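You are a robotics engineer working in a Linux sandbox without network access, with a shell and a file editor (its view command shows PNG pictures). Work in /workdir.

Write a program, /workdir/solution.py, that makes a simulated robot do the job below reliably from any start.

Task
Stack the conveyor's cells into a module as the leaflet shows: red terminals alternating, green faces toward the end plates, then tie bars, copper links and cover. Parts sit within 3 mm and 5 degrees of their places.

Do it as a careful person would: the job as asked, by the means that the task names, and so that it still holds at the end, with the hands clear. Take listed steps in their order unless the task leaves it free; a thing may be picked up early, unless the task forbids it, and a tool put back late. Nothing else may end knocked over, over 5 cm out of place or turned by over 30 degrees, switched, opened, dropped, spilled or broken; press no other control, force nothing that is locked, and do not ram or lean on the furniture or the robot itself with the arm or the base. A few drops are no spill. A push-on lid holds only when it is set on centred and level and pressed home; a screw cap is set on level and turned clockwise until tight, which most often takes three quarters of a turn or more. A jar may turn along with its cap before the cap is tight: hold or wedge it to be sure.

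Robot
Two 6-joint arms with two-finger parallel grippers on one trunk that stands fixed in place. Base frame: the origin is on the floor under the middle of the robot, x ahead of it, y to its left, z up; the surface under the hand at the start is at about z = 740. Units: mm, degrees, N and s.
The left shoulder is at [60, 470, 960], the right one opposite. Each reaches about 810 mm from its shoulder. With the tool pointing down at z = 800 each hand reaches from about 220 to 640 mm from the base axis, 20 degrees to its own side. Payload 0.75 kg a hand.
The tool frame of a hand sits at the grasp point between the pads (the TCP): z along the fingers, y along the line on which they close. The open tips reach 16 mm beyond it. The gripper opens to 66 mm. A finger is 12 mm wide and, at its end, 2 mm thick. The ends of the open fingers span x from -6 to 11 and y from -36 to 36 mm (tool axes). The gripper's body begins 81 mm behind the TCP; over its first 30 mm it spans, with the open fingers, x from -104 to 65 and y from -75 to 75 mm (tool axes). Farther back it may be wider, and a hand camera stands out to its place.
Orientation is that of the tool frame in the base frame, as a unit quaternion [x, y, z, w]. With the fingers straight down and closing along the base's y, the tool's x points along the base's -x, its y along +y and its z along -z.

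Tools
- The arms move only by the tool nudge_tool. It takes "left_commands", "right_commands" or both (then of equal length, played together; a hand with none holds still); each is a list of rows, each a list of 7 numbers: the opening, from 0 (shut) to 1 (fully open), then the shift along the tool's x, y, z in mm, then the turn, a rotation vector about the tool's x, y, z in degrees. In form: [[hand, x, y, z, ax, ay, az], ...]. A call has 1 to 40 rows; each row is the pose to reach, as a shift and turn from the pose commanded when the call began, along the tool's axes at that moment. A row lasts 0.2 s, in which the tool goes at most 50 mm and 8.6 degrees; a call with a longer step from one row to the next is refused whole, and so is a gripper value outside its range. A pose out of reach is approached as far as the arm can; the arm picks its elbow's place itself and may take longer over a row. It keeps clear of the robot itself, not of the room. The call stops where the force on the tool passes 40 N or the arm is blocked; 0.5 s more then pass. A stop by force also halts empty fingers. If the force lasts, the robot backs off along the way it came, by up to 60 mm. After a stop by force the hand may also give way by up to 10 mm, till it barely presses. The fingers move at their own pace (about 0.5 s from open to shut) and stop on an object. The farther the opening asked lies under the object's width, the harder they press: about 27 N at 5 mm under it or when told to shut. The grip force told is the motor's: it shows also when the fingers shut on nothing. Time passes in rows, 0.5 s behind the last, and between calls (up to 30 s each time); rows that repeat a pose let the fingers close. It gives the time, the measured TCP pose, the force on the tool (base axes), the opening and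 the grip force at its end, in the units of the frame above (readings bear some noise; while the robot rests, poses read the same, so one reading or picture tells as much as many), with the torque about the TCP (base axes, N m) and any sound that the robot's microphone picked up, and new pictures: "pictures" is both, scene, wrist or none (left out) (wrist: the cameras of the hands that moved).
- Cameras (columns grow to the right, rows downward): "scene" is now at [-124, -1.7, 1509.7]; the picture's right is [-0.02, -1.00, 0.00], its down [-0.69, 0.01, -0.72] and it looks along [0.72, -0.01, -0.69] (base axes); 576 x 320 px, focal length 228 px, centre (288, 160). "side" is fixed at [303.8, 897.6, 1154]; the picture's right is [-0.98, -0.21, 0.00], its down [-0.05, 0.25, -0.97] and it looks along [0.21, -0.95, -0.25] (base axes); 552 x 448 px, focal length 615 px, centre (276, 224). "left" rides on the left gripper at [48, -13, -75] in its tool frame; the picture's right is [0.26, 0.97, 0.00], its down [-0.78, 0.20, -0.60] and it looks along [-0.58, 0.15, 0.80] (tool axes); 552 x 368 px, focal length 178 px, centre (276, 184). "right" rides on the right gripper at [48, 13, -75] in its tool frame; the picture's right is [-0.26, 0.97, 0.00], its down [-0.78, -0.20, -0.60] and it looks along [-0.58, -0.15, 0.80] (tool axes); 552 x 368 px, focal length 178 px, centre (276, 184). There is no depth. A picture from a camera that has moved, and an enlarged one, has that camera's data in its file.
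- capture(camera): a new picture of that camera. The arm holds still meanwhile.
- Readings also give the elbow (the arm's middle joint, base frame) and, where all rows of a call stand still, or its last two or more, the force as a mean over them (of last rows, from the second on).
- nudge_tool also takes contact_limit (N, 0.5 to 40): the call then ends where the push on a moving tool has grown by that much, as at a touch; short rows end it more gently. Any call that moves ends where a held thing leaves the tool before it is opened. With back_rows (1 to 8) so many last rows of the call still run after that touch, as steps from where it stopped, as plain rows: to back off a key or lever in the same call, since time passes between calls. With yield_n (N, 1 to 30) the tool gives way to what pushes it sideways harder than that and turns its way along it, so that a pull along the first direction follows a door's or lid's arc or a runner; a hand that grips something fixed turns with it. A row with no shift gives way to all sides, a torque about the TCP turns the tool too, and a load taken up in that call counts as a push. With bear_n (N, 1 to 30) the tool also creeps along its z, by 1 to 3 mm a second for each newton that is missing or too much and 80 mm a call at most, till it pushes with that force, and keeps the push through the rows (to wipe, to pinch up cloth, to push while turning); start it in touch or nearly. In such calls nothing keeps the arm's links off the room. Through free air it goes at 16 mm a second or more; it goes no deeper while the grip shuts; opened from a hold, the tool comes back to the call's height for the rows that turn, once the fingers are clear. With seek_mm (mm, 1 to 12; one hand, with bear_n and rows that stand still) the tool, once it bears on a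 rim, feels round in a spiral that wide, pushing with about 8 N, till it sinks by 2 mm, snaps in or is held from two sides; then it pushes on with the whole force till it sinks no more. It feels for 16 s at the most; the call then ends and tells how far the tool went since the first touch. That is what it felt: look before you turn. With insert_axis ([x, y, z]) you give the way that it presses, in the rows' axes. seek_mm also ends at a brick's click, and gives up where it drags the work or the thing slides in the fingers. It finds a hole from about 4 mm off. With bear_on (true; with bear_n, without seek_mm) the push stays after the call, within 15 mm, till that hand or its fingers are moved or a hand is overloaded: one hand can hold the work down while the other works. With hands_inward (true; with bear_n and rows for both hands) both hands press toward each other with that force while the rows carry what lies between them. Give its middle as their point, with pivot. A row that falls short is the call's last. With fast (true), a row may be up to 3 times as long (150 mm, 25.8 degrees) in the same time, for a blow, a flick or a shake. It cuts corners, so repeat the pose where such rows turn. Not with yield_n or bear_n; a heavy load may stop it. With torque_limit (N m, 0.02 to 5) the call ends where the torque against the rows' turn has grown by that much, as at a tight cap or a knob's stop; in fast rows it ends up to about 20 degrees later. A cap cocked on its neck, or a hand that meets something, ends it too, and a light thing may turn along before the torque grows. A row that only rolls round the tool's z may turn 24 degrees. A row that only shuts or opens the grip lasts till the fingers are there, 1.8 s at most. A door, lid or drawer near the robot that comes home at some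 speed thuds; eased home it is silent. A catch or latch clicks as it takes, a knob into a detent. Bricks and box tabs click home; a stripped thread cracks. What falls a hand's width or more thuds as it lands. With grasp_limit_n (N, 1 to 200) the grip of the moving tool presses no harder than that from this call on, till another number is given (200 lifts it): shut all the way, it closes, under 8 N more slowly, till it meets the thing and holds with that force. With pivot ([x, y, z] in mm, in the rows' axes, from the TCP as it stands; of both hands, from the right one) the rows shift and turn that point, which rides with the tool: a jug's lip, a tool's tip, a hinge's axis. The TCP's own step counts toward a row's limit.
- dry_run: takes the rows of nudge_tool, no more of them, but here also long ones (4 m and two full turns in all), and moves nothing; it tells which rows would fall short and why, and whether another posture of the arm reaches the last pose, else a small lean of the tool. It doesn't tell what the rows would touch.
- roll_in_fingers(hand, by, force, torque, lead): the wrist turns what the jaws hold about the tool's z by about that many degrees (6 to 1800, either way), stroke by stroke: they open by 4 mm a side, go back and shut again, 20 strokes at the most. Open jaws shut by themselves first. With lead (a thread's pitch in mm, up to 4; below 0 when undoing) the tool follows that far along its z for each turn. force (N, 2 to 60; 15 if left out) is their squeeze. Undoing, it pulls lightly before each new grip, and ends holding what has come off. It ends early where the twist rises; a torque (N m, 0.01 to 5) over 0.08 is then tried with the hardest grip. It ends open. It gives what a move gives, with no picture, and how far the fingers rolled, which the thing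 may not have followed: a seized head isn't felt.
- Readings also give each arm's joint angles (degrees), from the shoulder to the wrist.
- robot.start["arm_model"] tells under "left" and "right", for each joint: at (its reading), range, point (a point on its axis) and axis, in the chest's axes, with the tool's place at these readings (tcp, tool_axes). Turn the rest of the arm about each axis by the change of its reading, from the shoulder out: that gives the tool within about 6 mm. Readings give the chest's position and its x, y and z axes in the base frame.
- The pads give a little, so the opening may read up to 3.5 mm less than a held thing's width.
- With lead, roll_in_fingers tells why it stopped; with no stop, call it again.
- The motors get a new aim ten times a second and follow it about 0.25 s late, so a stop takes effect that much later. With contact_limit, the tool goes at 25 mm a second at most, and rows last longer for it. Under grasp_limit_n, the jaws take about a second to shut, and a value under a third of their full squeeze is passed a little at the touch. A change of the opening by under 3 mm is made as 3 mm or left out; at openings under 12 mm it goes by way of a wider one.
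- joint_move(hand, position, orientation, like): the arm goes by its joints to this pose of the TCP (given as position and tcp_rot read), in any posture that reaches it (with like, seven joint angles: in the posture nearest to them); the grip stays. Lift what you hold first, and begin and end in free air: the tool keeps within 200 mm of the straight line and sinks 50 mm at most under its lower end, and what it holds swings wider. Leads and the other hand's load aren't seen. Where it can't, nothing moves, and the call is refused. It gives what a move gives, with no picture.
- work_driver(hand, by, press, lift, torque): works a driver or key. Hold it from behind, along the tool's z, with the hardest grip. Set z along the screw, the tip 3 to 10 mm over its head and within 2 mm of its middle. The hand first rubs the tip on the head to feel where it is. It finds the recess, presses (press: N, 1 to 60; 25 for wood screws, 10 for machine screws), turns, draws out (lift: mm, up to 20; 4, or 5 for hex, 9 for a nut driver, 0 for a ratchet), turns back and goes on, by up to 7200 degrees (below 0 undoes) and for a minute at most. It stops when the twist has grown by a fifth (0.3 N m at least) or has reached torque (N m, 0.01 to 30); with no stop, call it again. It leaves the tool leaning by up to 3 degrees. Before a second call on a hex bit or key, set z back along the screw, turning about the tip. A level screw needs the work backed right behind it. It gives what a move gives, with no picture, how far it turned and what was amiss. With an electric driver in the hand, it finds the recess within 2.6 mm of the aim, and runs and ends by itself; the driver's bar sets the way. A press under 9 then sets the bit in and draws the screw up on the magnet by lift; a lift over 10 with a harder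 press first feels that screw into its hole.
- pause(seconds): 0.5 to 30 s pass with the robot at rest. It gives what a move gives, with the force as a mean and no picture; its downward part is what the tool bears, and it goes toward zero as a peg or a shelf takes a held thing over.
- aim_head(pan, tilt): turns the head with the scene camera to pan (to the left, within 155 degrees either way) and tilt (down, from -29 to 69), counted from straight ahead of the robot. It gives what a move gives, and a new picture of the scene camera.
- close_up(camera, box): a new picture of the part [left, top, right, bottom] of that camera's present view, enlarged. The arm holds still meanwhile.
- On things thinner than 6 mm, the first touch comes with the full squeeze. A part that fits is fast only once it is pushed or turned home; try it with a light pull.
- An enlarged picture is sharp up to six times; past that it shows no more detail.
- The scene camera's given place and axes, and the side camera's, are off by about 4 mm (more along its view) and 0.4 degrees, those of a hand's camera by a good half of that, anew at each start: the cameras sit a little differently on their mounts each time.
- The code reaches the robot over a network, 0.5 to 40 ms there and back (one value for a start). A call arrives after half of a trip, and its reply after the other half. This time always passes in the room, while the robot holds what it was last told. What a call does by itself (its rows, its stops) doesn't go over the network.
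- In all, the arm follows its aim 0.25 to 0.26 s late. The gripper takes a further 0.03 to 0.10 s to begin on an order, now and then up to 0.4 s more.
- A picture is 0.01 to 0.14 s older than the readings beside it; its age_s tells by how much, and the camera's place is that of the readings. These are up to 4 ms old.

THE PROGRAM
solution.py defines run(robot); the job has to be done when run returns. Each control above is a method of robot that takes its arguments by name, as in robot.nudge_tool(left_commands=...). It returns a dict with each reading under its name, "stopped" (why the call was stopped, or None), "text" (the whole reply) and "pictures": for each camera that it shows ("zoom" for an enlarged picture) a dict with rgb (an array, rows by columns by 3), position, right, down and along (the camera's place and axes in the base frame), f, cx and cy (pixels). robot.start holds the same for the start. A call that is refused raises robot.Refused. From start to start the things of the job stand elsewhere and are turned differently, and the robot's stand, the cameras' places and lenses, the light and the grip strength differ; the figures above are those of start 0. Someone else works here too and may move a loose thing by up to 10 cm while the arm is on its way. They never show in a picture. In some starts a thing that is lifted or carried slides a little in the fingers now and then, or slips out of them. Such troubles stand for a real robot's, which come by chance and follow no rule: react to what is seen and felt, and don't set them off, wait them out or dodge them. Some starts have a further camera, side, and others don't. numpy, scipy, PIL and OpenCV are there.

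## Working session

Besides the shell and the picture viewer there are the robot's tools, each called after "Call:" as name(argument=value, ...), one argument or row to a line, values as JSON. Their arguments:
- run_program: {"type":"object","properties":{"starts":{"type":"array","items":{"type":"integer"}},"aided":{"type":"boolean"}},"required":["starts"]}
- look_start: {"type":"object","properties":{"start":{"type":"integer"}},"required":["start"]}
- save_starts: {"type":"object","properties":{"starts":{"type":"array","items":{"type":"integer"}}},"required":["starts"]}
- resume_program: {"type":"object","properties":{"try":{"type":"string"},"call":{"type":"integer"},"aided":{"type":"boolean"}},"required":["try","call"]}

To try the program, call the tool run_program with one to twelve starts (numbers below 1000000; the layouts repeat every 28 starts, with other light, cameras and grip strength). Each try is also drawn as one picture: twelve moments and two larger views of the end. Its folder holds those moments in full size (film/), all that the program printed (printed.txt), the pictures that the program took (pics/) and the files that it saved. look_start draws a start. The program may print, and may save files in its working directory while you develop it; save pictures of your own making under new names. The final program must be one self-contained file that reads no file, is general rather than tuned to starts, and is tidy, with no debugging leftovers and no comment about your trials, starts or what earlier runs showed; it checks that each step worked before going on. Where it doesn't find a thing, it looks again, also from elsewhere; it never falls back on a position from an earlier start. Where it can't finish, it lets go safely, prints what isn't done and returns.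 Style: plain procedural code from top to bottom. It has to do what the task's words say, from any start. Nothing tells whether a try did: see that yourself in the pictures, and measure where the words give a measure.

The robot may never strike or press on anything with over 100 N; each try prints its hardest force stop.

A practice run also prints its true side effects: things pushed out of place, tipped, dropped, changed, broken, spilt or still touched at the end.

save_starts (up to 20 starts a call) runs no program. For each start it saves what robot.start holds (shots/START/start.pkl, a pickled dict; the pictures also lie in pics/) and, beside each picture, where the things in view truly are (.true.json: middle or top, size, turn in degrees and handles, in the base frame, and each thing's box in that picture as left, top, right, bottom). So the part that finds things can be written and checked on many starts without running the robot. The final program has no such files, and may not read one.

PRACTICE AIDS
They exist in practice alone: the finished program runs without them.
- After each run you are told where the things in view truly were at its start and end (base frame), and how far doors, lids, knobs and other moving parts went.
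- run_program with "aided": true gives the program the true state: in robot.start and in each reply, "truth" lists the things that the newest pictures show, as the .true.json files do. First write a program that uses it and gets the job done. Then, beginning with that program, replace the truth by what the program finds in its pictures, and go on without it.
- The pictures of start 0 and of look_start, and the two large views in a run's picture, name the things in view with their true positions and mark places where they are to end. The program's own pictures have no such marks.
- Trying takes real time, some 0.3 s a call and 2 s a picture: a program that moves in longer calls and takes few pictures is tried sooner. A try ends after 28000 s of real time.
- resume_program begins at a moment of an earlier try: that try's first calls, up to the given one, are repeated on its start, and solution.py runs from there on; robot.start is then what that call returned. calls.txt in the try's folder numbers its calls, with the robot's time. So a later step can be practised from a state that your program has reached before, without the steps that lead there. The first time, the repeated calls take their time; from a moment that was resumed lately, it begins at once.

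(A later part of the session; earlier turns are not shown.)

```bash
cd /workdir && cat see.py arm.py plan.py
```

```text
from models import *

def colour_maps(pic):
    """How well each pixel shows each of COLOURS, with the table taken as white."""
    if 'maps' not in pic:
        some = pic['smooth'][::4, ::4].reshape(-1, 3)
        some = some[(np.ptp(some, axis=1) < 0.3 * some.max(1)) & (some.max(1) > 60)]
        white = np.median(some[some.sum(1) >= np.median(some.sum(1))], 0) if len(some) > 50 else np.full(3, 180.0)
        r, g, b = np.moveaxis(pic['smooth'] / white, 2, 0)
        top = np.maximum.reduce([r, g, b]) + 0.05

        def above(value, level, soft=0.1):
            return np.clip((value - level) / soft + 0.5, 0, 1)
        warm, pale = (g - b) / top, 1 - above((top - 0.05 - np.minimum.reduce([r, g, b])) / top, 0.3)
        pic['maps'] = np.stack([above((r - g) / top, 0.3) * (1 - above(warm, 0.12)),
                                above((r - b) / top, 0.24) * above(warm, 0.06, 0.06) * above((r - g) / top, 0.08),
                                above((g - r) / top, 0.3) * above(b / g.clip(0.1), 0.75) * above(warm, -0.03),
                                1 - above(top, 0.36, 0.12), above(top, 0.33) * (1 - above(top, 0.72, 0.2)) * pale,
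                                above(warm, 0.08) * above(r / g.clip(0.1), 0.65)], 2)
        if 'mask' in pic:
            pic['maps'][pic['mask']] = 0
    return pic['maps']

def colour_at(pics, points, colour):
    """The strength of a colour at points in space, by the picture that shows it best."""
    best = 0
    for pic in pics:
        maps, uv = colour_maps(pic), np.rint(project(pic, points)).astype(int)
        inside = ((uv >= 0) & (uv < maps.shape[1::-1])).all(-1)
        best = np.maximum(best, inside * maps[uv[..., 1] * inside, uv[..., 0] * inside, colour])
    return best

def doubt(pic, T):
    """Covariance of where a thing at T appears, from that of the camera's pose."""
    A = lever(T[:3, 3] - pic['pose'][:3, 3])
    return A @ pic['doubt'] @ A.T

def candidates(pics, kind, level, area, count, others):
    """Upright poses on a level, within an area (lowest and highest corner), at which the kind's marks show best."""
    anchor, seeds = kind.marks[0, :3], []
    for pic in pics:
        rows, columns = np.nonzero(colour_maps(pic)[..., int(kind.marks[0, 3])] > 0.5)
        pixels = np.c_[columns, rows]
        seeds.append(on_level(pic, pixels[rays(pic, pixels)[:, 2] < -0.2], level + anchor[2]))
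    seeds = np.vstack(seeds)
    seeds = seeds[((seeds[:, :2] > area[0]) & (seeds[:, :2] < area[1])).all(1)]
    seeds = seeds[np.unique(np.rint(seeds[:, :2] / 4) @ [1, 1000], return_index=True)[1]]
    seeds = seeds[~hidden(pics[0]['pose'][:3, 3], seeds, [(T, boxes + [[-2], [2]]) for T, boxes in others])]
    found = []
    for yaw in kind.yaws:
        R = turn(yaw * Z)
        score = colour_at(pics, seeds[:, None] + (kind.marks[:, :3] - anchor) @ R.T, kind.marks[:, 3].astype(int)) @ kind.marks[:, 4]
        found.append(np.c_[score, seeds - R @ anchor, np.full(len(seeds), yaw)][score > 0.35])
    found, best = np.vstack(found), []
    while len(found) and len(best) < count:
        top = found[found[:, 0].argmax()]
        best.append((top[0], pose(top[1:4], turn(top[4] * Z))))
        found = found[(np.linalg.norm(found[:, 1:3] - top[1:3], axis=1) > 14) | (np.abs(np.sin(np.radians(found[:, 4] - top[4]))) > 0.4)]
    return best

def part(kind, T, merit=0):
    return SimpleNamespace(kind=kind, pose=T, merit=merit, fixed=False, moved=False, olive=0, green=False, failures=[])

def upright(T, level):
    return pose(np.r_[T[:2, 3], level], turn(np.degrees(np.arctan2(T[1, 0], T[0, 0])) * Z))

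def solids(things):
    return [(thing.pose, thing.kind.boxes) for thing in things]

def apart_from(things, *left_out):
    return [thing for thing in things if not any(thing is other for other in left_out)]

def same(kind, A, B):
    """Whether two poses of a kind overlap too much to be two things."""
    return (np.abs(apply(inv(A), B[:3, 3])[:2]) < np.maximum(kind.edges[:, :2].max(0) * [1.2, 1.5], 14)).all()

def detect(pics, kind, level, area, count, known=()):
    """Up to `count` new things of a kind that the pictures show, the surest first."""
    results, others = [], solids(known)
    for score, guess in candidates(pics, kind, level, area, 2 * count + 4, others):
        if any(thing.kind is kind and same(kind, thing.pose, guess) for thing in known):
            continue
        T, share, _ = fit(pics, kind, guess, doubt(pics[0], guess) + spread((4, 4, 0.5), 0.1, 1.5 * (kind.yaws[1] - kind.yaws[0]) ** 0.7), others)
        if share > kind.share:
            results.append(part(kind, upright(T, level), score * share))
    things = []
    for thing in sorted(results, key=lambda thing: -thing.merit):
        if thing.merit > 0.9 * kind.share and not any(same(kind, other.pose, thing.pose) for other in things):
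            things.append(thing)
    return things[:count]
from vis import *
SIDE = {'left': -1, 'right': 1}
LINKS = np.array([(0, 0, 0), (60, 0, 300), (0, 0, 300), (0, 0, 0), (0, 0, 0), (0, 0, 200)], float)
DOWN = turn(180 * Y)

def shoulder(hand):
    return np.array([60, -470 * SIDE[hand], 960.0])

def chain(hand, q):
    """Tool poses at the joint angles q."""
    T = pose(shoulder(hand))
    for axis, angle, link in zip((SIDE[hand] * Z, Y, Y, SIDE[hand] * Z, Y, SIDE[hand] * Z), np.transpose(q), LINKS):
        T = T @ pose(rotation=turn(np.multiply.outer(angle, axis))) @ pose(link)
    return T

def joints(hand, T):
    """Joint angles for tool poses, with the elbow up."""
    x, y, z = (T[..., :3, 3] - 200 * T[..., :3, 2] - shoulder(hand)).T
    upper, slant = np.hypot(60, 300), np.arctan2(60, 300)
    bend = np.arccos(np.clip((x * x + y * y + z * z - upper ** 2 - 300 ** 2) / (600 * upper), -1, 1))
    swing = np.arctan2(y, x)
    lift = np.arctan2(np.hypot(x, y), z) - np.arctan2(300 * np.sin(bend), upper + 300 * np.cos(bend))
    N = turn(np.multiply.outer(-np.degrees(lift + bend), Y)) @ turn(np.multiply.outer(-np.degrees(swing), Z)) @ T[..., :3, :3]
    wrist = np.arctan2(N[..., 1, 2], N[..., 0, 2]), np.arccos(np.clip(N[..., 2, 2], -1, 1)), np.arctan2(N[..., 2, 1], -N[..., 2, 0])
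    return np.degrees([swing, lift - slant, bend + slant, *wrist]).T * [SIDE[hand], 1, 1, SIDE[hand], 1, SIDE[hand]]

def finger(side, gap):
    """Corners of a finger's cross-sections in the tool frame, from the tip up."""
    return np.array([[(u * width, side * (gap / 2 + y), 16 - up) for u in (-1, 1) for y in (inner, outer)]
                     for up, width, inner, outer in ((0, 6.4, 0, 2.4), (30, 17, 2, 16.5), (52, 25, 4, 24.5), (68, 30, 5, 27), (78, 21, 6, 27))])

@cache
def finger_points(gap):
    """Points on both fingers, densest at the tips."""
    points = []
    for side in (-1, 1):
        corners = finger(side, gap).reshape(5, 12)
        for up in (0, 3, 6, 10, 14, 19, 24, 30, 37, 44, 52, 60, 68, 78):
            a, b, c, d = np.reshape([np.interp(up, (0, 30, 52, 68, 78), column) for column in corners.T], (4, 3))
            points += [np.linspace(a, c, 4 + up // 15), np.linspace(b, d, 4 + up // 15), [(a + b) / 2, (c + d) / 2]]
    return np.vstack(points)

def shell(boxes, spacing):
    """Points on the faces of boxes."""
    points = []
    for lo, hi in np.array(boxes, float):
        grid = np.array(list(product(*(np.linspace(a, b, int((b - a) / spacing) + 2) for a, b in zip(lo, hi)))))
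        points.append(grid[((grid == lo) | (grid == hi)).any(1)])
    return np.vstack(points)

HAND_BOXES = np.array([((-22, -75, -100), (22, 75, -72)), ((22, -30, -95), (65, 30, -70)), ((-120, -24, -135), (-45, 24, -89)),
                       ((-45, -35, -170), (35, 35, -100)), ((-45, -45, -245), (45, 45, -170))], float)
HAND_POINTS = shell(HAND_BOXES, 20)
ROBOT_DECK = ((0, -600, 0), (185, 600, 850))
from move import *
CORNER, GRID, MARGINS = np.array([0, -1100]), (1000, 1900), (1, 6, 18)

def grasps(width, room, low, across=0, leans=45, rolls=(0,), yaws=(0,), shift=0, seats=True):
    """For each hold on a part, with the fingertips down to `low`, the ways to take it. The tool comes to `reach` in the part's frame;
    if that is askew, the part turns in line with the pads as they shut, which gives `hold`. The first way is the straight one."""
    for flip, lean in product((0, 180), np.arange(-leans, leans + 1, 7.5)):
        R = turn(across * Z) @ turn(lean * Y) @ turn(flip * Z) @ DOWN
        touch = shift * X + Z * (low + 6.4 * abs(R[2, 0]) - 4 * R[2, 2])
        hold = pose(touch - R @ (0, 0, 12), R)
        slant = np.degrees(np.arccos(-(R @ MOUNT['left'][:3, 2])[2]))
        cost = (lean / 30) ** 2 + (slant / 50) ** 4 + abs(shift) / 10
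        yield [SimpleNamespace(reach=pose(touch, turn((yaw + across) * Z) @ turn(roll * X) @ turn(-across * Z)) @ pose(-touch) @ hold, hold=hold, width=width,
                               gap=room + (width + 13 * np.sin(np.radians(abs(yaw)))) / np.cos(np.radians(yaw)), seats=seats,
                               yaw=abs(yaw), cost=cost + (roll / 5) ** 2 + (yaw / (5 if across else 8)) ** 2) for roll, yaw in product(rolls, yaws)]

def equip(kind, weight, ease, *sets):
    """Gives a kind its weight in N, how far the fingers open to leave it in its seat, its holds, and those ways to take it
    on which the open fingers do not meet it."""
    kind.weight, kind.ease, kind.holds, kind.grasps = weight, ease, [], []
    for index, ways in enumerate(ways for group in sets for ways in group):
        kind.holds.append(ways[0])
        for way in ways:
            way.index, points = index, apply(way.reach, finger_points(way.gap))[:, None]
            if way is ways[0] or not ((points > kind.body[:, 0] - 0.5) & (points < kind.body[:, 1] + 0.5)).all(2).any():
                kind.grasps.append(way)

ROLLS, YAWS = (0, -5, 5, -10, 10), (0, -10, 10, -20, 20, -30, 30, -40, 40, -50, 50)
equip(CELL, 7.3, 4.5, grasps(26.5, 18, 76, leans=60, rolls=ROLLS, yaws=YAWS[:5]))
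equip(PLATE, 4.7, 10, grasps(8, 20, 100, leans=60, yaws=YAWS[:7]), grasps(22, 11.5, 109, 90, 75, yaws=YAWS[:7], seats=False))
equip(BAR, 1, 9, grasps(16, 12, 3.5, yaws=YAWS[:5]))
equip(LINK, 0.1, 7, grasps(20, 12, 1.2, yaws=YAWS[:3]), grasps(10, 12, 2.4, 90, 30, seats=False))
equip(COVER, 1.5, 14, grasps(18.4, 20, 27, rolls=ROLLS, yaws=YAWS[:7]),
      *(grasps(18.4, 14, 27, leans=52.5, rolls=ROLLS[:1] + ROLLS[3:], yaws=YAWS, shift=shift, seats=False) for shift in (-28, 28)))

def relief(job, things):
    """Height maps of the things and the furniture, one for each of MARGINS by which they are widened."""
    blocks = [(T, box) for T, boxes in [(thing.pose, thing.kind.body) for thing in things] + job.furniture for box in boxes]
    blocks = [apply(T, list(product(*box.T))) for T, box in blocks]
    height = np.full(GRID, TABLE, np.float32)
    for corners in sorted(blocks, key=lambda corners: corners[:, 2].max()):
        cv2.fillConvexPoly(height, cv2.convexHull(np.rint(corners[:, :2] - CORNER)[:, ::-1].astype(np.int32)), corners[:, 2].max())
    return [cv2.dilate(height, np.ones((2 * margin + 1,) * 2)) for margin in MARGINS]

def headroom(height, poses, points):
    """For each pose, how far the points in its frame stay above a height map."""
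    room = np.zeros(len(poses))
    for k in range(0, len(poses), 500):
        x, y, z = (poses[k:k + 500, :3] @ np.c_[points, np.ones(len(points))].T).transpose(1, 0, 2)
        room[k:k + 500] = (z - height[np.clip(x - CORNER[0] + 0.5, 0, GRID[0] - 1).astype(int), np.clip(y - CORNER[1] + 0.5, 0, GRID[1] - 1).astype(int)]).min(1)
    return room

def backed(T, distance):
    """Tool poses drawn back, midway between straight up and along the fingers."""
    return pose(distance * unit(Z - T[..., :3, 2])) @ T

def trouble(arm, poses, gaps, ground, rise=25):
    """How awkward tool poses, and a rise from them, are for want of reach and room; infinite where they are impossible."""
    worst = np.maximum(strain(reading_for(arm, poses)), strain(reading_for(arm, lifted(poses, rise))))
    cost = np.where(worst < 0, (np.clip(worst + 14, 0, 14) / 11) ** 2, np.inf)
    for gap in set(gaps):
        fingers = finger_points(gap)
        for points, margin, needed, price in (HAND_POINTS, 1, 5, np.inf), (HAND_POINTS, 2, 15, 1), (fingers, 0, -1.5, np.inf), (fingers, 0, 0.3, 4), (fingers, 1, 0.3, 1):
            index = np.flatnonzero((cost < np.inf) & (gaps == gap))
            room = headroom(ground[margin], poses[index], points)
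            if price == np.inf:
                room = np.minimum(room, headroom(ground[margin], backed(poses[index], 35), points))
            cost[index[room < needed]] += price
    return cost

def spots(job, thing, ground):
    """Free places where a thing can be set down for a new grip."""
    lo, hi = job.table
    poses = np.array([job.base.pose @ pose((x, y, 0), turn(yaw * Z)) for x in np.arange(lo[0], hi[0], 20) for y in np.arange(lo[1], hi[1], 30)
                      for yaw in range(0, 360, 30)])
    ends = thing.kind.edges[:, :2].max(0) + 4
    foot = shell([((*-ends, 0), (*ends, 0))], 16)
    local = (inv(job.base.pose) @ poses)[:, :2] @ np.c_[foot, np.ones(len(foot))].T
    on_table, on_floor = ((local.min(2) > lo) & (local.max(2) < hi)).all(1), (np.abs(local - [[0], [15]]).max(2) < (74, 155)).all(1)
    poses = np.concatenate([poses[on_table], lifted(poses[on_floor], FLOOR)])
    poses = poses[headroom(ground[2], poses, foot) > -1]
    if thing.kind is CELL:
        poses = np.concatenate([poses, job.lanes[headroom(ground[1], job.lanes, foot) > -30]])
    return poses[np.linalg.norm(poses[:, :2, 3] - thing.pose[:2, 3], axis=1) > 30]

def column(arm, q, low, capped):
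    """Readings from q straight up, as far as they go. The shoulder angle stays over `low`; if capped, it does not grow."""
    foot, path = arm.grip if arm.held else pose(), [q]
    for T in lifted(tool(arm, q), np.arange(12, 330, 12)):
        q = posture(arm, T, low, q[1] if capped else 90)
        if np.linalg.norm((tool(arm, q) @ foot - T @ foot)[:3, 3]) > 12 + len(path):
            break
        path.append(q)

def crossings(arm, a, b):
    """Ways between two readings: two on which the tool turns about the vertical, and the plain one by the joints."""
    shares = np.linspace(0, 1, int(np.abs(b - a).max() / 2) + 8)
    plain = a + np.outer(shares, b - a)
    T = chain(arm.name, plain)
    change = T[-1, :3, :3] @ T[0, :3, :3].T
    yaw = np.degrees(np.arctan2(change[1, 0] - change[0, 1], change[0, 0] + change[1, 1]))
    for yaw in (yaw, yaw - np.copysign(360, yaw)):
        R = turn(np.outer(shares, yaw * Z)) @ turn(np.outer(shares, rotvec(turn(-yaw * Z) @ change))) @ T[0, :3, :3]
        path = joints(arm.name, pose(T[:, :3, 3] + 200 * (R - T[:, :3, :3])[:, :, 2], R))
        if np.abs(np.diff(path, axis=0)).max() < 20 and np.abs(path).max() < 171:
            yield np.clip(path, LOWEST - 3, HIGHEST + 3)
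    yield plain

def tucks(arm, q):
    """Ways to swing the tool round the wrist till the shoulder can raise the arm again."""
    T = chain(arm.name, q)
    wrist = apply(T, (0, 0, -200))
    for side in (-1, 1):
        path = joints(arm.name, pose(wrist, turn(np.outer(np.arange(0, 150, 3), side * Z))) @ pose(-wrist) @ T)
        path = path[:np.argmin(too_heavy(path, load(arm) + 1)) + 1]
        if len(path) > 1 and strain(path).max() < 2 and np.abs(np.diff(path, axis=0)).max() < 20:
            yield path

def route(arm, start, end, height, weight):
    """The lowest way up, over a height map and down between two readings: the room that it leaves, and its legs."""
    points = np.vstack([HAND_POINTS, finger_points(arm.gap)[::2]] + ([apply(arm.grip, shell(arm.held.kind.body, 20))] if arm.held else []))
    heavy = too_heavy(np.array([start, end]), weight)
    low, tuck = start[1] if heavy[0] else -90, heavy[0] and end[1] < start[1] - 1
    columns = [column(arm, start, low, heavy.any()), column(arm, end, -90, heavy[1]) if tuck else column(arm, end, low, heavy.any())]
    heights, best = [np.maximum.accumulate(tool(arm, path)[:, 2, 3]) for path in columns], (-np.inf, None)
    for level in np.arange(min(h[0] for h in heights), max(h[-1] for h in heights) + 20, 20):
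        up, down = (path[:np.searchsorted(h, level - 1) + 1] for path, h in zip(columns, heights))
        for aside in tucks(arm, up[-1]) if tuck else [up[-1:]]:
            over = next(crossings(arm, aside[-1], down[-1]))
            if over[-1, 1] > over[0, 1] - 1 or not too_heavy(over, weight).any():
                room = headroom(height, tool(arm, np.vstack([aside, over])), points).min()
                if room > best[0] + 1:
                    best = room, [up, aside, over, down[::-1]]
        if best[0] > 22:
            break
    return best

def rate(arm, places, holds, gaps, ground, weight, rise=25):
    """For each place and hold: the trouble, the shoulder's angle, and the least angle at which a way from there may end."""
    poses = (places[:, None] @ np.array([hold.hold for hold in holds])).reshape(-1, 4, 4)
    q = reading_for(arm, lifted(poses, 10))
    least = np.where(too_heavy(q, weight), q[:, 1] + 2, -99)
    return np.reshape([trouble(arm, poses, np.tile(gaps, len(places)), ground, rise), q[:, 1], least], (3, len(places), -1))

def cheapest(targets, least):
    """For each hold and each of its least angles, the lowest cost among the rated targets with so large an angle."""
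    costs = []
    for (cost, angle, _), bounds in zip(targets.transpose(2, 0, 1), least.T):
        order = np.argsort(-angle)
        costs.append(np.minimum.accumulate(np.r_[np.inf, cost[order]])[np.searchsorted(-angle[order], -bounds)])
    return np.transpose(costs)

def plan(job, thing, slot, things, later=(), shunned=()):
    """The cheapest way of a thing among the things to a slot, by up to three stops where it is gripped anew.
    With things that come `later`, it makes a stop before they come, which keeps out of what is `shunned`.
    Gives the first leg: the whole cost, the arm, the grasp, where the thing goes, and whether that is its seat."""
    ground = relief(job, apart_from(things, thing))
    coming = relief(job, apart_from(things, thing) + later) if later else ground
    ways, holds, weight, starts = thing.kind.grasps, thing.kind.holds, thing.kind.weight + 0.5, []
    prices, gaps = np.transpose([(hold.cost, hold.gap) for hold in holds])
    for arm in job.arms:
        if arm.held is thing:
            starts = [(arm, arm.grasp, 0, arm.q, inv(arm.grip))]
            break
        reaches = thing.pose @ np.array([way.reach for way in ways])
        costs = trouble(arm, reaches, np.array([way.gap for way in ways]), ground)
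        costs += 6 * (headroom(ground[0], reaches @ np.linalg.inv([way.hold for way in ways]), shell(thing.kind.body, 25)) < -35)
        costs += [4 + way.cost + 2 * thing.failures.count((arm.name, way.index)) for way in ways]
        starts += [(arm, way, cost, q, way.hold) for way, cost, q in zip(ways, costs, reading_for(arm, reaches)) if cost < np.inf]

    def first_leg(places, targets, last):
        legs = []
        for arm, way, cost, q, hold in starts:
            total, angle, _ = targets[arm is job.arms[1]][:, :, way.index]
            total = cost + (total + q[1] / 30 + 14 * (angle < q[1] + 2) if too_heavy(q, weight) else total)
            legs += [(total[k], arm, way, q, hold, places[k]) for k in np.argsort(total)[:12:4] if total[k] < np.inf]
        for cost, arm, way, q, hold, place in sorted(legs, key=lambda leg: leg[0])[:40]:
            laden = SimpleNamespace(**{**vars(arm), 'held': thing, 'grip': inv(hold), 'gap': way.width})
            if route(laden, q, reading_for(arm, lifted(place, 25) @ hold), ground[2], weight)[0] > 8:
                return SimpleNamespace(cost=cost, arm=arm, grasp=way, goal=place, last=last)
        return SimpleNamespace(cost=np.inf)
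    eased = [hold.width + thing.kind.ease for hold in holds]
    seating = [rate(arm, slot.seats, holds, eased, coming, weight, max(25, *slot.entries)) for arm in job.arms]
    for rated in seating:
        rated[0] = 1.5 * rated[0] + np.where([hold.seats for hold in holds], prices, np.inf)
    best = SimpleNamespace(cost=np.inf) if later else first_leg(slot.seats, seating, True)
    if best.cost > 9 and starts and len(stops := spots(job, thing, coming)):
        there, targets = [rate(arm, stops, holds, gaps, coming, weight) for arm in job.arms], seating
        for _ in range(3):
            rest = np.min([(rated[0] + 4 + prices + cheapest(aims, rated[2])).min(1) for rated, aims in zip(there, targets)], 0)
            onward = [np.stack([rated[0] + rest[:, None], *rated[1:]]) for rated in there]
            targets = [np.concatenate(both, 1) for both in zip(seating, onward)]
        free = headroom(relief(job, list(shunned))[0], stops, thing.kind.edges[::10, :3]) > -60
        best = min(best, first_leg(stops[free], [rated[:, free] for rated in onward], False), key=lambda leg: leg.cost)
    return best

def travel(job, arm, T, high=90):
    """Takes the hand and what it holds up, over everything and down to T."""
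    if arm.adrift and not arm.held:
        glide(job, arm, lifted(tool(arm), 40))
        jump(job, arm, arm.q)
    low = arm.q[1] if too_heavy(arm.q, load(arm)) and reading_for(arm, T)[1] > arm.q[1] - 4 else -90
    for height in relief(job, apart_from(job.things, arm.held))[:0:-1]:
        room, legs = route(arm, arm.q, posture(arm, T, low, max(low, high)), height, load(arm))
        if room > 0:
            break
    print('  travel', arm.name, round(room, 0), legs and np.array([legs[0][0], legs[2][0], legs[2][-1], legs[3][-1]])[:, [1, 2, 4]].round().tolist(), legs and 'TUCK' * (len(legs[1]) > 1))  #dbg
    need(room > -5, 'there is no free way for the hand')
    follow(job, arm, legs, 200)

def park_pose(arm):
    return pose((200, -740 * SIDE[arm.name], 1080), DOWN)

def park(job, arm):
    if not arm.parked:
        arm.offset = pose()
        travel(job, arm, park_pose(arm))
        arm.parked = True

def make_room(job, arm):
    """Gets the other arm out of the way."""
    park(job, *apart_from(job.arms, arm))
```

```bash
cd /workdir && cat move.py
```

```text
from arm import *
from see import *
PLAY = np.array([0.17, 0.8, 0.5, 0.2, 0.27, 0.2])
SAG = np.array([0, -1.2, -0.25, 0, -0.15, 0])
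JITTER = np.array([0.1, 0.13, 0.2, 0.13, 0.2, 0.13])
GIVE = np.array([0, 0.0095, 0.01, 0.02, 0.02, 0])
SUBSETS = np.array(list(product((0, 1), repeat=6)))[1:]
LOWEST, HIGHEST, LEANS = np.array([-167, -80, 34, -167, 14, -167]), np.array([167, 65, 148, 167, 120, 167]), np.arange(-10, 45, 0.2)
MOUNT = {'left': pose((47.7, -12.6, -74.7), turn((-31.14, -23.95, 72.45))), 'right': pose((47.7, 12.6, -74.8), turn((-25.68, -33.35, 100.83)))}
ERRORS = np.r_[1, 0.7, 0.7, 2.5, 2, 2.5, 2.5, 2.5, 2.5, 0.25, 0.25, 0.25, 6, 6, 5]

class Mishap(Exception):
    """A step has not gone as planned."""

def need(condition, failure):
    if not condition:
        raise Mishap(failure)

def attempt(step, job, *arguments):
    """Runs a step, and tells whether it went through."""
    try:
        step(job, *arguments)
    except (Mishap, job.robot.Refused) as mishap:
        print(f'{step.__name__}: {mishap}')
        return False
    return True

def new_arm(name, picture):
    """`error` holds the offsets of the six joints, of the camera's mount and of the shoulder;
    `offset` is what the last picture of the module added to them."""
    return SimpleNamespace(name=name, error=np.zeros(15), spread=np.diag(ERRORS ** 2), offset=pose(), opening=1.0, aim=None,
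                           held=None, grip=None, parked=False, adrift=False, bias=SAG.copy(),
                           lens={'f': picture['f'], 'centre': picture['centre']})

def note(job, reply):
    for arm in job.arms:
        arm.q = joints(arm.name, pose(reply[arm.name + '_position'], Rotation.from_quat(reply[arm.name + '_tcp_rot']).as_matrix()))
        arm.gap = reply[arm.name + '_finger_gap']
        if arm.held:
            arm.held.pose = tool(arm) @ arm.grip
    job.reply = reply

def tool(arm, q=None, error=None):
    """Where the tool truly is."""
    q, error = arm.q if q is None else q, arm.error if error is None else error
    return arm.offset @ pose(error[12:]) @ chain(arm.name, q + error[:6])

def camera(arm, q=None, error=None):
    error = arm.error if error is None else error
    return tool(arm, q, error) @ moved(MOUNT[arm.name], error[6:12])

def reading_for(arm, T):
    return joints(arm.name, pose(-arm.error[12:]) @ inv(arm.offset) @ T) - arm.error[:6]

def slopes(arm):
    """The tool's step for a degree of each joint."""
    T, *others = tool(arm, arm.q + np.vstack([np.zeros(6), 0.01 * np.eye(6)]))
    return np.array([difference(other, T) / 0.01 for other in others]).T

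def strain(q):
    """Below 0 where the joints have room to spare at these readings; else by how many degrees they lack it."""
    return np.maximum(LOWEST - q, q - HIGHEST).max(-1)

def too_heavy(q, weight):
    """Whether the shoulder, which then still holds and lowers the arm, is too weak to raise it at these readings."""
    _, a, b, roll, bend, _ = np.radians(q).T
    elbow = 60 * np.cos(a) + 300 * np.sin(a)
    wrist = elbow + 300 * np.sin(a + b)
    tip = wrist + 205 * (np.cos(bend) * np.sin(a + b) + np.sin(bend) * np.cos(roll) * np.cos(a + b))
    return (7.85 * elbow + 8.73 * wrist + (2.84 + weight) * tip).T > 11300

def load(arm):
    return arm.held.kind.weight if arm.held else 0

def slipped(arm):
    return arm.held is not None and arm.gap < arm.grasp.width - 5

def adapt(arm, change):
    """Corrects the joints' sag by what a move has shown. More than friction explains means that the commanded pose has drifted."""
    arm.adrift |= (np.abs(arm.bias + change - SAG) > 2 * PLAY).any()
    arm.bias = np.clip(arm.bias + change, SAG - 1.5 * PLAY, SAG + 1.5 * PLAY)

def centres(arm, path):
    """The commands under which the joints rest at the readings of a path, midway in their friction."""
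    rise = [chain(arm.name, path + e)[..., 2, 3] - chain(arm.name, path)[..., 2, 3] for e in np.eye(6)]
    return path + arm.bias + load(arm) * GIVE * np.transpose(rise)

def jump(job, arm, q):
    """Goes to the readings q by the joints; this also fixes the pose that the arm is told. Tells whether it went."""
    if arm.adrift:
        arm.bias, arm.adrift = SAG.copy(), False
    T = chain(arm.name, centres(arm, q))
    try:
        note(job, job.robot.joint_move(hand=arm.name, position=T[:3, 3].tolist(), orientation=Rotation.from_matrix(T[:3, :3]).as_quat().tolist(),
                                       like=np.insert(q, 2, 0).tolist()))
    except job.robot.Refused:
        arm.aim = chain(arm.name, arm.q) if arm.aim is None else arm.aim
        return False
    arm.aim = T
    return True

def send(job, arm, commands):
    """Plays joint commands as rows, adding rows where a step is too long."""
    aims = [arm.aim]
    for T in chain(arm.name, np.array(commands)):
        step = difference(T, aims[-1])
        parts = int(max(np.linalg.norm(step[:3]) / 49, np.linalg.norm(step[3:]) / 8.4)) + 1
        aims += [moved(aims[-1], step * (k + 1) / parts) for k in range(parts)]
    for first in range(1, len(aims), 40):
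        steps = [inv(arm.aim) @ T for T in aims[first:first + 40]]
        rows = [np.r_[arm.opening, step[:3, 3], rotvec(step[:3, :3])].tolist() for step in steps]
        note(job, job.robot.nudge_tool(**{arm.name + '_commands': rows}))
        arm.aim = aims[first + len(rows) - 1]
        arm.adrift |= 'out of reach' in job.reply['text']
        if job.reply['stopped']:
            print('STOP', tool(arm)[:3, 3], arm.q, arm.gap)  #dbg
            for each in job.arms:
                each.aim, each.adrift = chain(each.name, each.q), True
        need(not slipped(arm), 'the part has slipped out of the fingers')
        need(not job.reply['stopped'], job.reply['stopped'])

def posture(arm, T, low, high):
    """Readings for a tool pose, leaned about the foot of what is held as far as the reach and the shoulder's bounds demand."""
    pivot = (T @ arm.grip if arm.held else T)[:3, 3]
    q = reading_for(arm, pose(pivot, turn(np.outer(LEANS, unit(np.cross(pivot - shoulder(arm.name), Z))))) @ pose(-pivot) @ T)
    best = q[(np.maximum(strain(q) - 2, 0) + np.abs(np.clip(q[:, 1], low, high) - q[:, 1]) + 0.2 * np.abs(LEANS)).argmin()]
    best[1] = np.clip(best[1], low, high)
    return np.clip(best, LOWEST - 3, HIGHEST + 3)

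def straight(arm, start, T, high=90):
    """Readings along the straight way from those at the start to a pose. The shoulder angle stays under `high` if it can."""
    A, path = tool(arm, start), [start]
    step = difference(T, A)
    for share in np.linspace(0, 1, int(np.linalg.norm(step[:3]) / 12) + 2)[1:]:
        low = path[-1][1] if too_heavy(path[-1], load(arm)) else -90
        path.append(posture(arm, moved(A, share * step), low, max(low, high)))

def paced(arm, path, speed):
    """Readings along a path, one for each row, slow at both ends."""
    T = chain(arm.name, path)
    turns = np.linalg.norm(rotvec(T[1:, :3, :3] @ T[:-1, :3, :3].transpose(0, 2, 1)), axis=1)
    rows = np.r_[0, np.cumsum(np.maximum(np.linalg.norm(np.diff(T[:, :3, 3], axis=0), axis=1) / (0.2 * speed), turns / 7.5))]
    count = int(rows[-1] + min(rows[-1], 2) + 0.98)
    pace = np.minimum(np.minimum(np.arange(count), np.arange(count)[::-1]) + 1, 3)
    return np.transpose([np.interp(np.cumsum(pace) / max(pace.sum(), 1) * rows[-1], rows, column) for column in path.T])

def follow(job, arm, legs, speed, learn=True):
    """Moves along paths of readings, leading each joint by its sag and friction, and lets the joints come to rest."""
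    path, before = np.vstack([paced(arm, leg, speed) for leg in legs] + [legs[-1][-1]]), arm.q
    commands, way, anchor, rest = [], np.zeros(6), arm.q, centres(arm, path)
    for q, centre in zip(path, rest):
        going = np.abs(q - anchor) > 0.12
        way, anchor = np.where(going, np.sign(q - anchor), way), np.where(going, q, anchor)
        commands.append(centre + way * PLAY)
    arm.parked = False
    send(job, arm, commands + [commands[-1], rest[-1]])
    LOG.append(('glide', arm.name, before, path[-1], commands[-1], way, arm.q, arm.held and arm.held.kind.name, arm.bias.copy(), job.reply[arm.name + '_force'], learn))  #dbg
    if learn:
        adapt(arm, 0.4 * np.clip(path[-1] - arm.q, -1, 1) * (np.abs(path[-1] - before) > 0.6))

def glide(job, arm, *goals, speed=80, learn=True, high=90):
    legs = [[arm.q]]
    for T in goals:
        legs.append(straight(arm, legs[-1][-1], T, high))
    follow(job, arm, legs[1:], speed, learn)

def hunt(job, arm, T, point, tolerance, tries=10):
    """Brings the tool to T in small steps of few joints, till the miss at `point` is within tolerance along each axis.
    A miss in height is counted along the way on which the shoulder alone would lower the point. Gives the miss in mm."""
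    stuck, A = np.zeros(6), lever(point - T[:3, 3])
    drop = A @ slopes(arm)[:, 1]
    A[:2] -= np.outer(drop[:2] / drop[2], A[2])
    A /= np.array(tolerance)[:, None]
    for count in range(tries + 1):
        miss, J = A @ difference(T, tool(arm)), A @ slopes(arm)
        if miss @ miss < 1.5 + 0.2 * count or count == tries:
            print('  hunt', count, miss * tolerance)  #dbg
            return np.linalg.norm((miss * tolerance)[:3])
        steps = np.linalg.pinv(J * SUBSETS[:, None]) @ miss * SUBSETS
        steps /= np.maximum(np.abs(steps).max(1, keepdims=True) / 2, 1)
        cost = ((steps @ J.T - miss) ** 2).sum(1) + SUBSETS @ ((J * JITTER) ** 2).sum(0) + 0.1 * (steps ** 2).sum(1)
        cost[(steps[:, 1] < 0) & too_heavy(arm.q, load(arm)) | (strain(arm.q + steps) > max(4, strain(arm.q)))] = np.inf
        step = steps[cost.argmin()]
        before, rest = arm.q, centres(arm, arm.q + step)
        command = rest + np.sign(step) * (PLAY + stuck * JITTER)
        send(job, arm, [command, command, rest])
        LOG.append(('hunt', arm.name, before, before + step, command, np.sign(step), arm.q, arm.held and arm.held.kind.name, arm.bias.copy(), job.reply[arm.name + '_force'], True))  #dbg
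        stuck = np.where(step != 0, (stuck + 0.5) * (np.abs(arm.q - before) < 0.3 * np.abs(step)), stuck)
        adapt(arm, 0.25 * np.clip(before + step - arm.q, -0.6, 0.6))

def set_gap(job, arm, gap):
    arm.opening = gap / 66
    note(job, job.robot.nudge_tool(**{arm.name + '_commands': [[arm.opening, 0, 0, 0, 0, 0, 0]]}))

def close_up(job, name, view, points, margin):
    """An enlarged picture of the part of a camera's view that holds the points."""
    uv = project(view, points)
    lo, hi = np.maximum(uv.min(0) - margin, 0), np.minimum(uv.max(0) + margin, 2 * view['centre'])
    if (hi - lo < 20).any():
        lo, hi = np.zeros(2), 2 * view['centre']
    return as_picture(job.robot.close_up(camera=name, box=np.r_[lo, hi].round().tolist())['pictures']['zoom'])

def wrist_picture(job, arm, points, margin=20):
    """A picture of the points by the hand's camera, with the fingers masked."""
    eye = camera(arm)
    pic = close_up(job, arm.name, {**arm.lens, 'pose': eye}, points, margin)
    slope = np.array([difference(camera(arm, error=arm.error + 0.1 * e), eye) / 0.1 for e in np.eye(15)]).T
    pic.update(pose=eye, doubt=slope @ arm.spread @ slope.T + spread(1, 0.3))
    mask = np.zeros(pic['rgb'].shape[:2], np.uint8)
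    for side in (-1, 1):
        uv = project(pic, apply(tool(arm), finger(side, arm.gap))).clip(-9000, 9000).astype(np.int32)
        for lower, upper in zip(uv, uv[1:]):
            cv2.fillConvexPoly(mask, cv2.convexHull(np.vstack([lower, upper])), 1)
    pic['mask'] = cv2.distanceTransform(1 - mask, cv2.DIST_L2, 3) < 0.025 * pic['f']
    keep(arm.name, pic, q=arm.q, gap=arm.gap, tool=tool(arm), error=arm.error, held=arm.held and (arm.held.kind.name, arm.grip), things=[(t.kind.name, t.pose) for t in job.things])  #dbg
    return pic

def scene_pictures(job, middles, width):
    """Enlarged pictures by the scene camera, each about `width` mm wide at one of the points."""
    pics, (right, down) = [], job.scene['pose'][:3, :2].T
    for middle in middles:
        pic = close_up(job, 'scene', job.scene, middle + width * np.outer((-1, 1), 0.5 * right + 0.2 * down), 0)
        pic.update(pose=job.scene['pose'], doubt=job.scene['doubt'])
        keep('scene', pic, things=[(t.kind.name, t.pose) for t in job.things])  #dbg
        pics.append(pic)
    return pics

def group(things, origin):
    """Several things as one model about `origin`."""
    edges = np.vstack([placed(thing.kind.edges, inv(origin) @ thing.pose) for thing in things])
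    return SimpleNamespace(edges=edges, boxes=np.vstack([np.sort(apply(inv(origin) @ thing.pose, thing.kind.boxes), 1) for thing in things]))

def best_fit(pics, model, guess, cov, others=(), rounds=5):
    """Fits from several starts until two agree on the best pose."""
    results, draws = [], np.random.default_rng(1).normal(size=(rounds, 6)) @ np.linalg.cholesky(cov).T
    for k in range(rounds):
        results.append(fit(pics, model, moved(guess, 0.8 * draws[k] * (k > 0)), cov, others))
        results.sort(key=lambda result: -result[1])
        if k and results[1][1] > max(0.5, results[0][1] - 0.02):
            break
    return results[0]

def outline(thing):
    return apply(thing.pose, thing.kind.edges[::5, :3])
```

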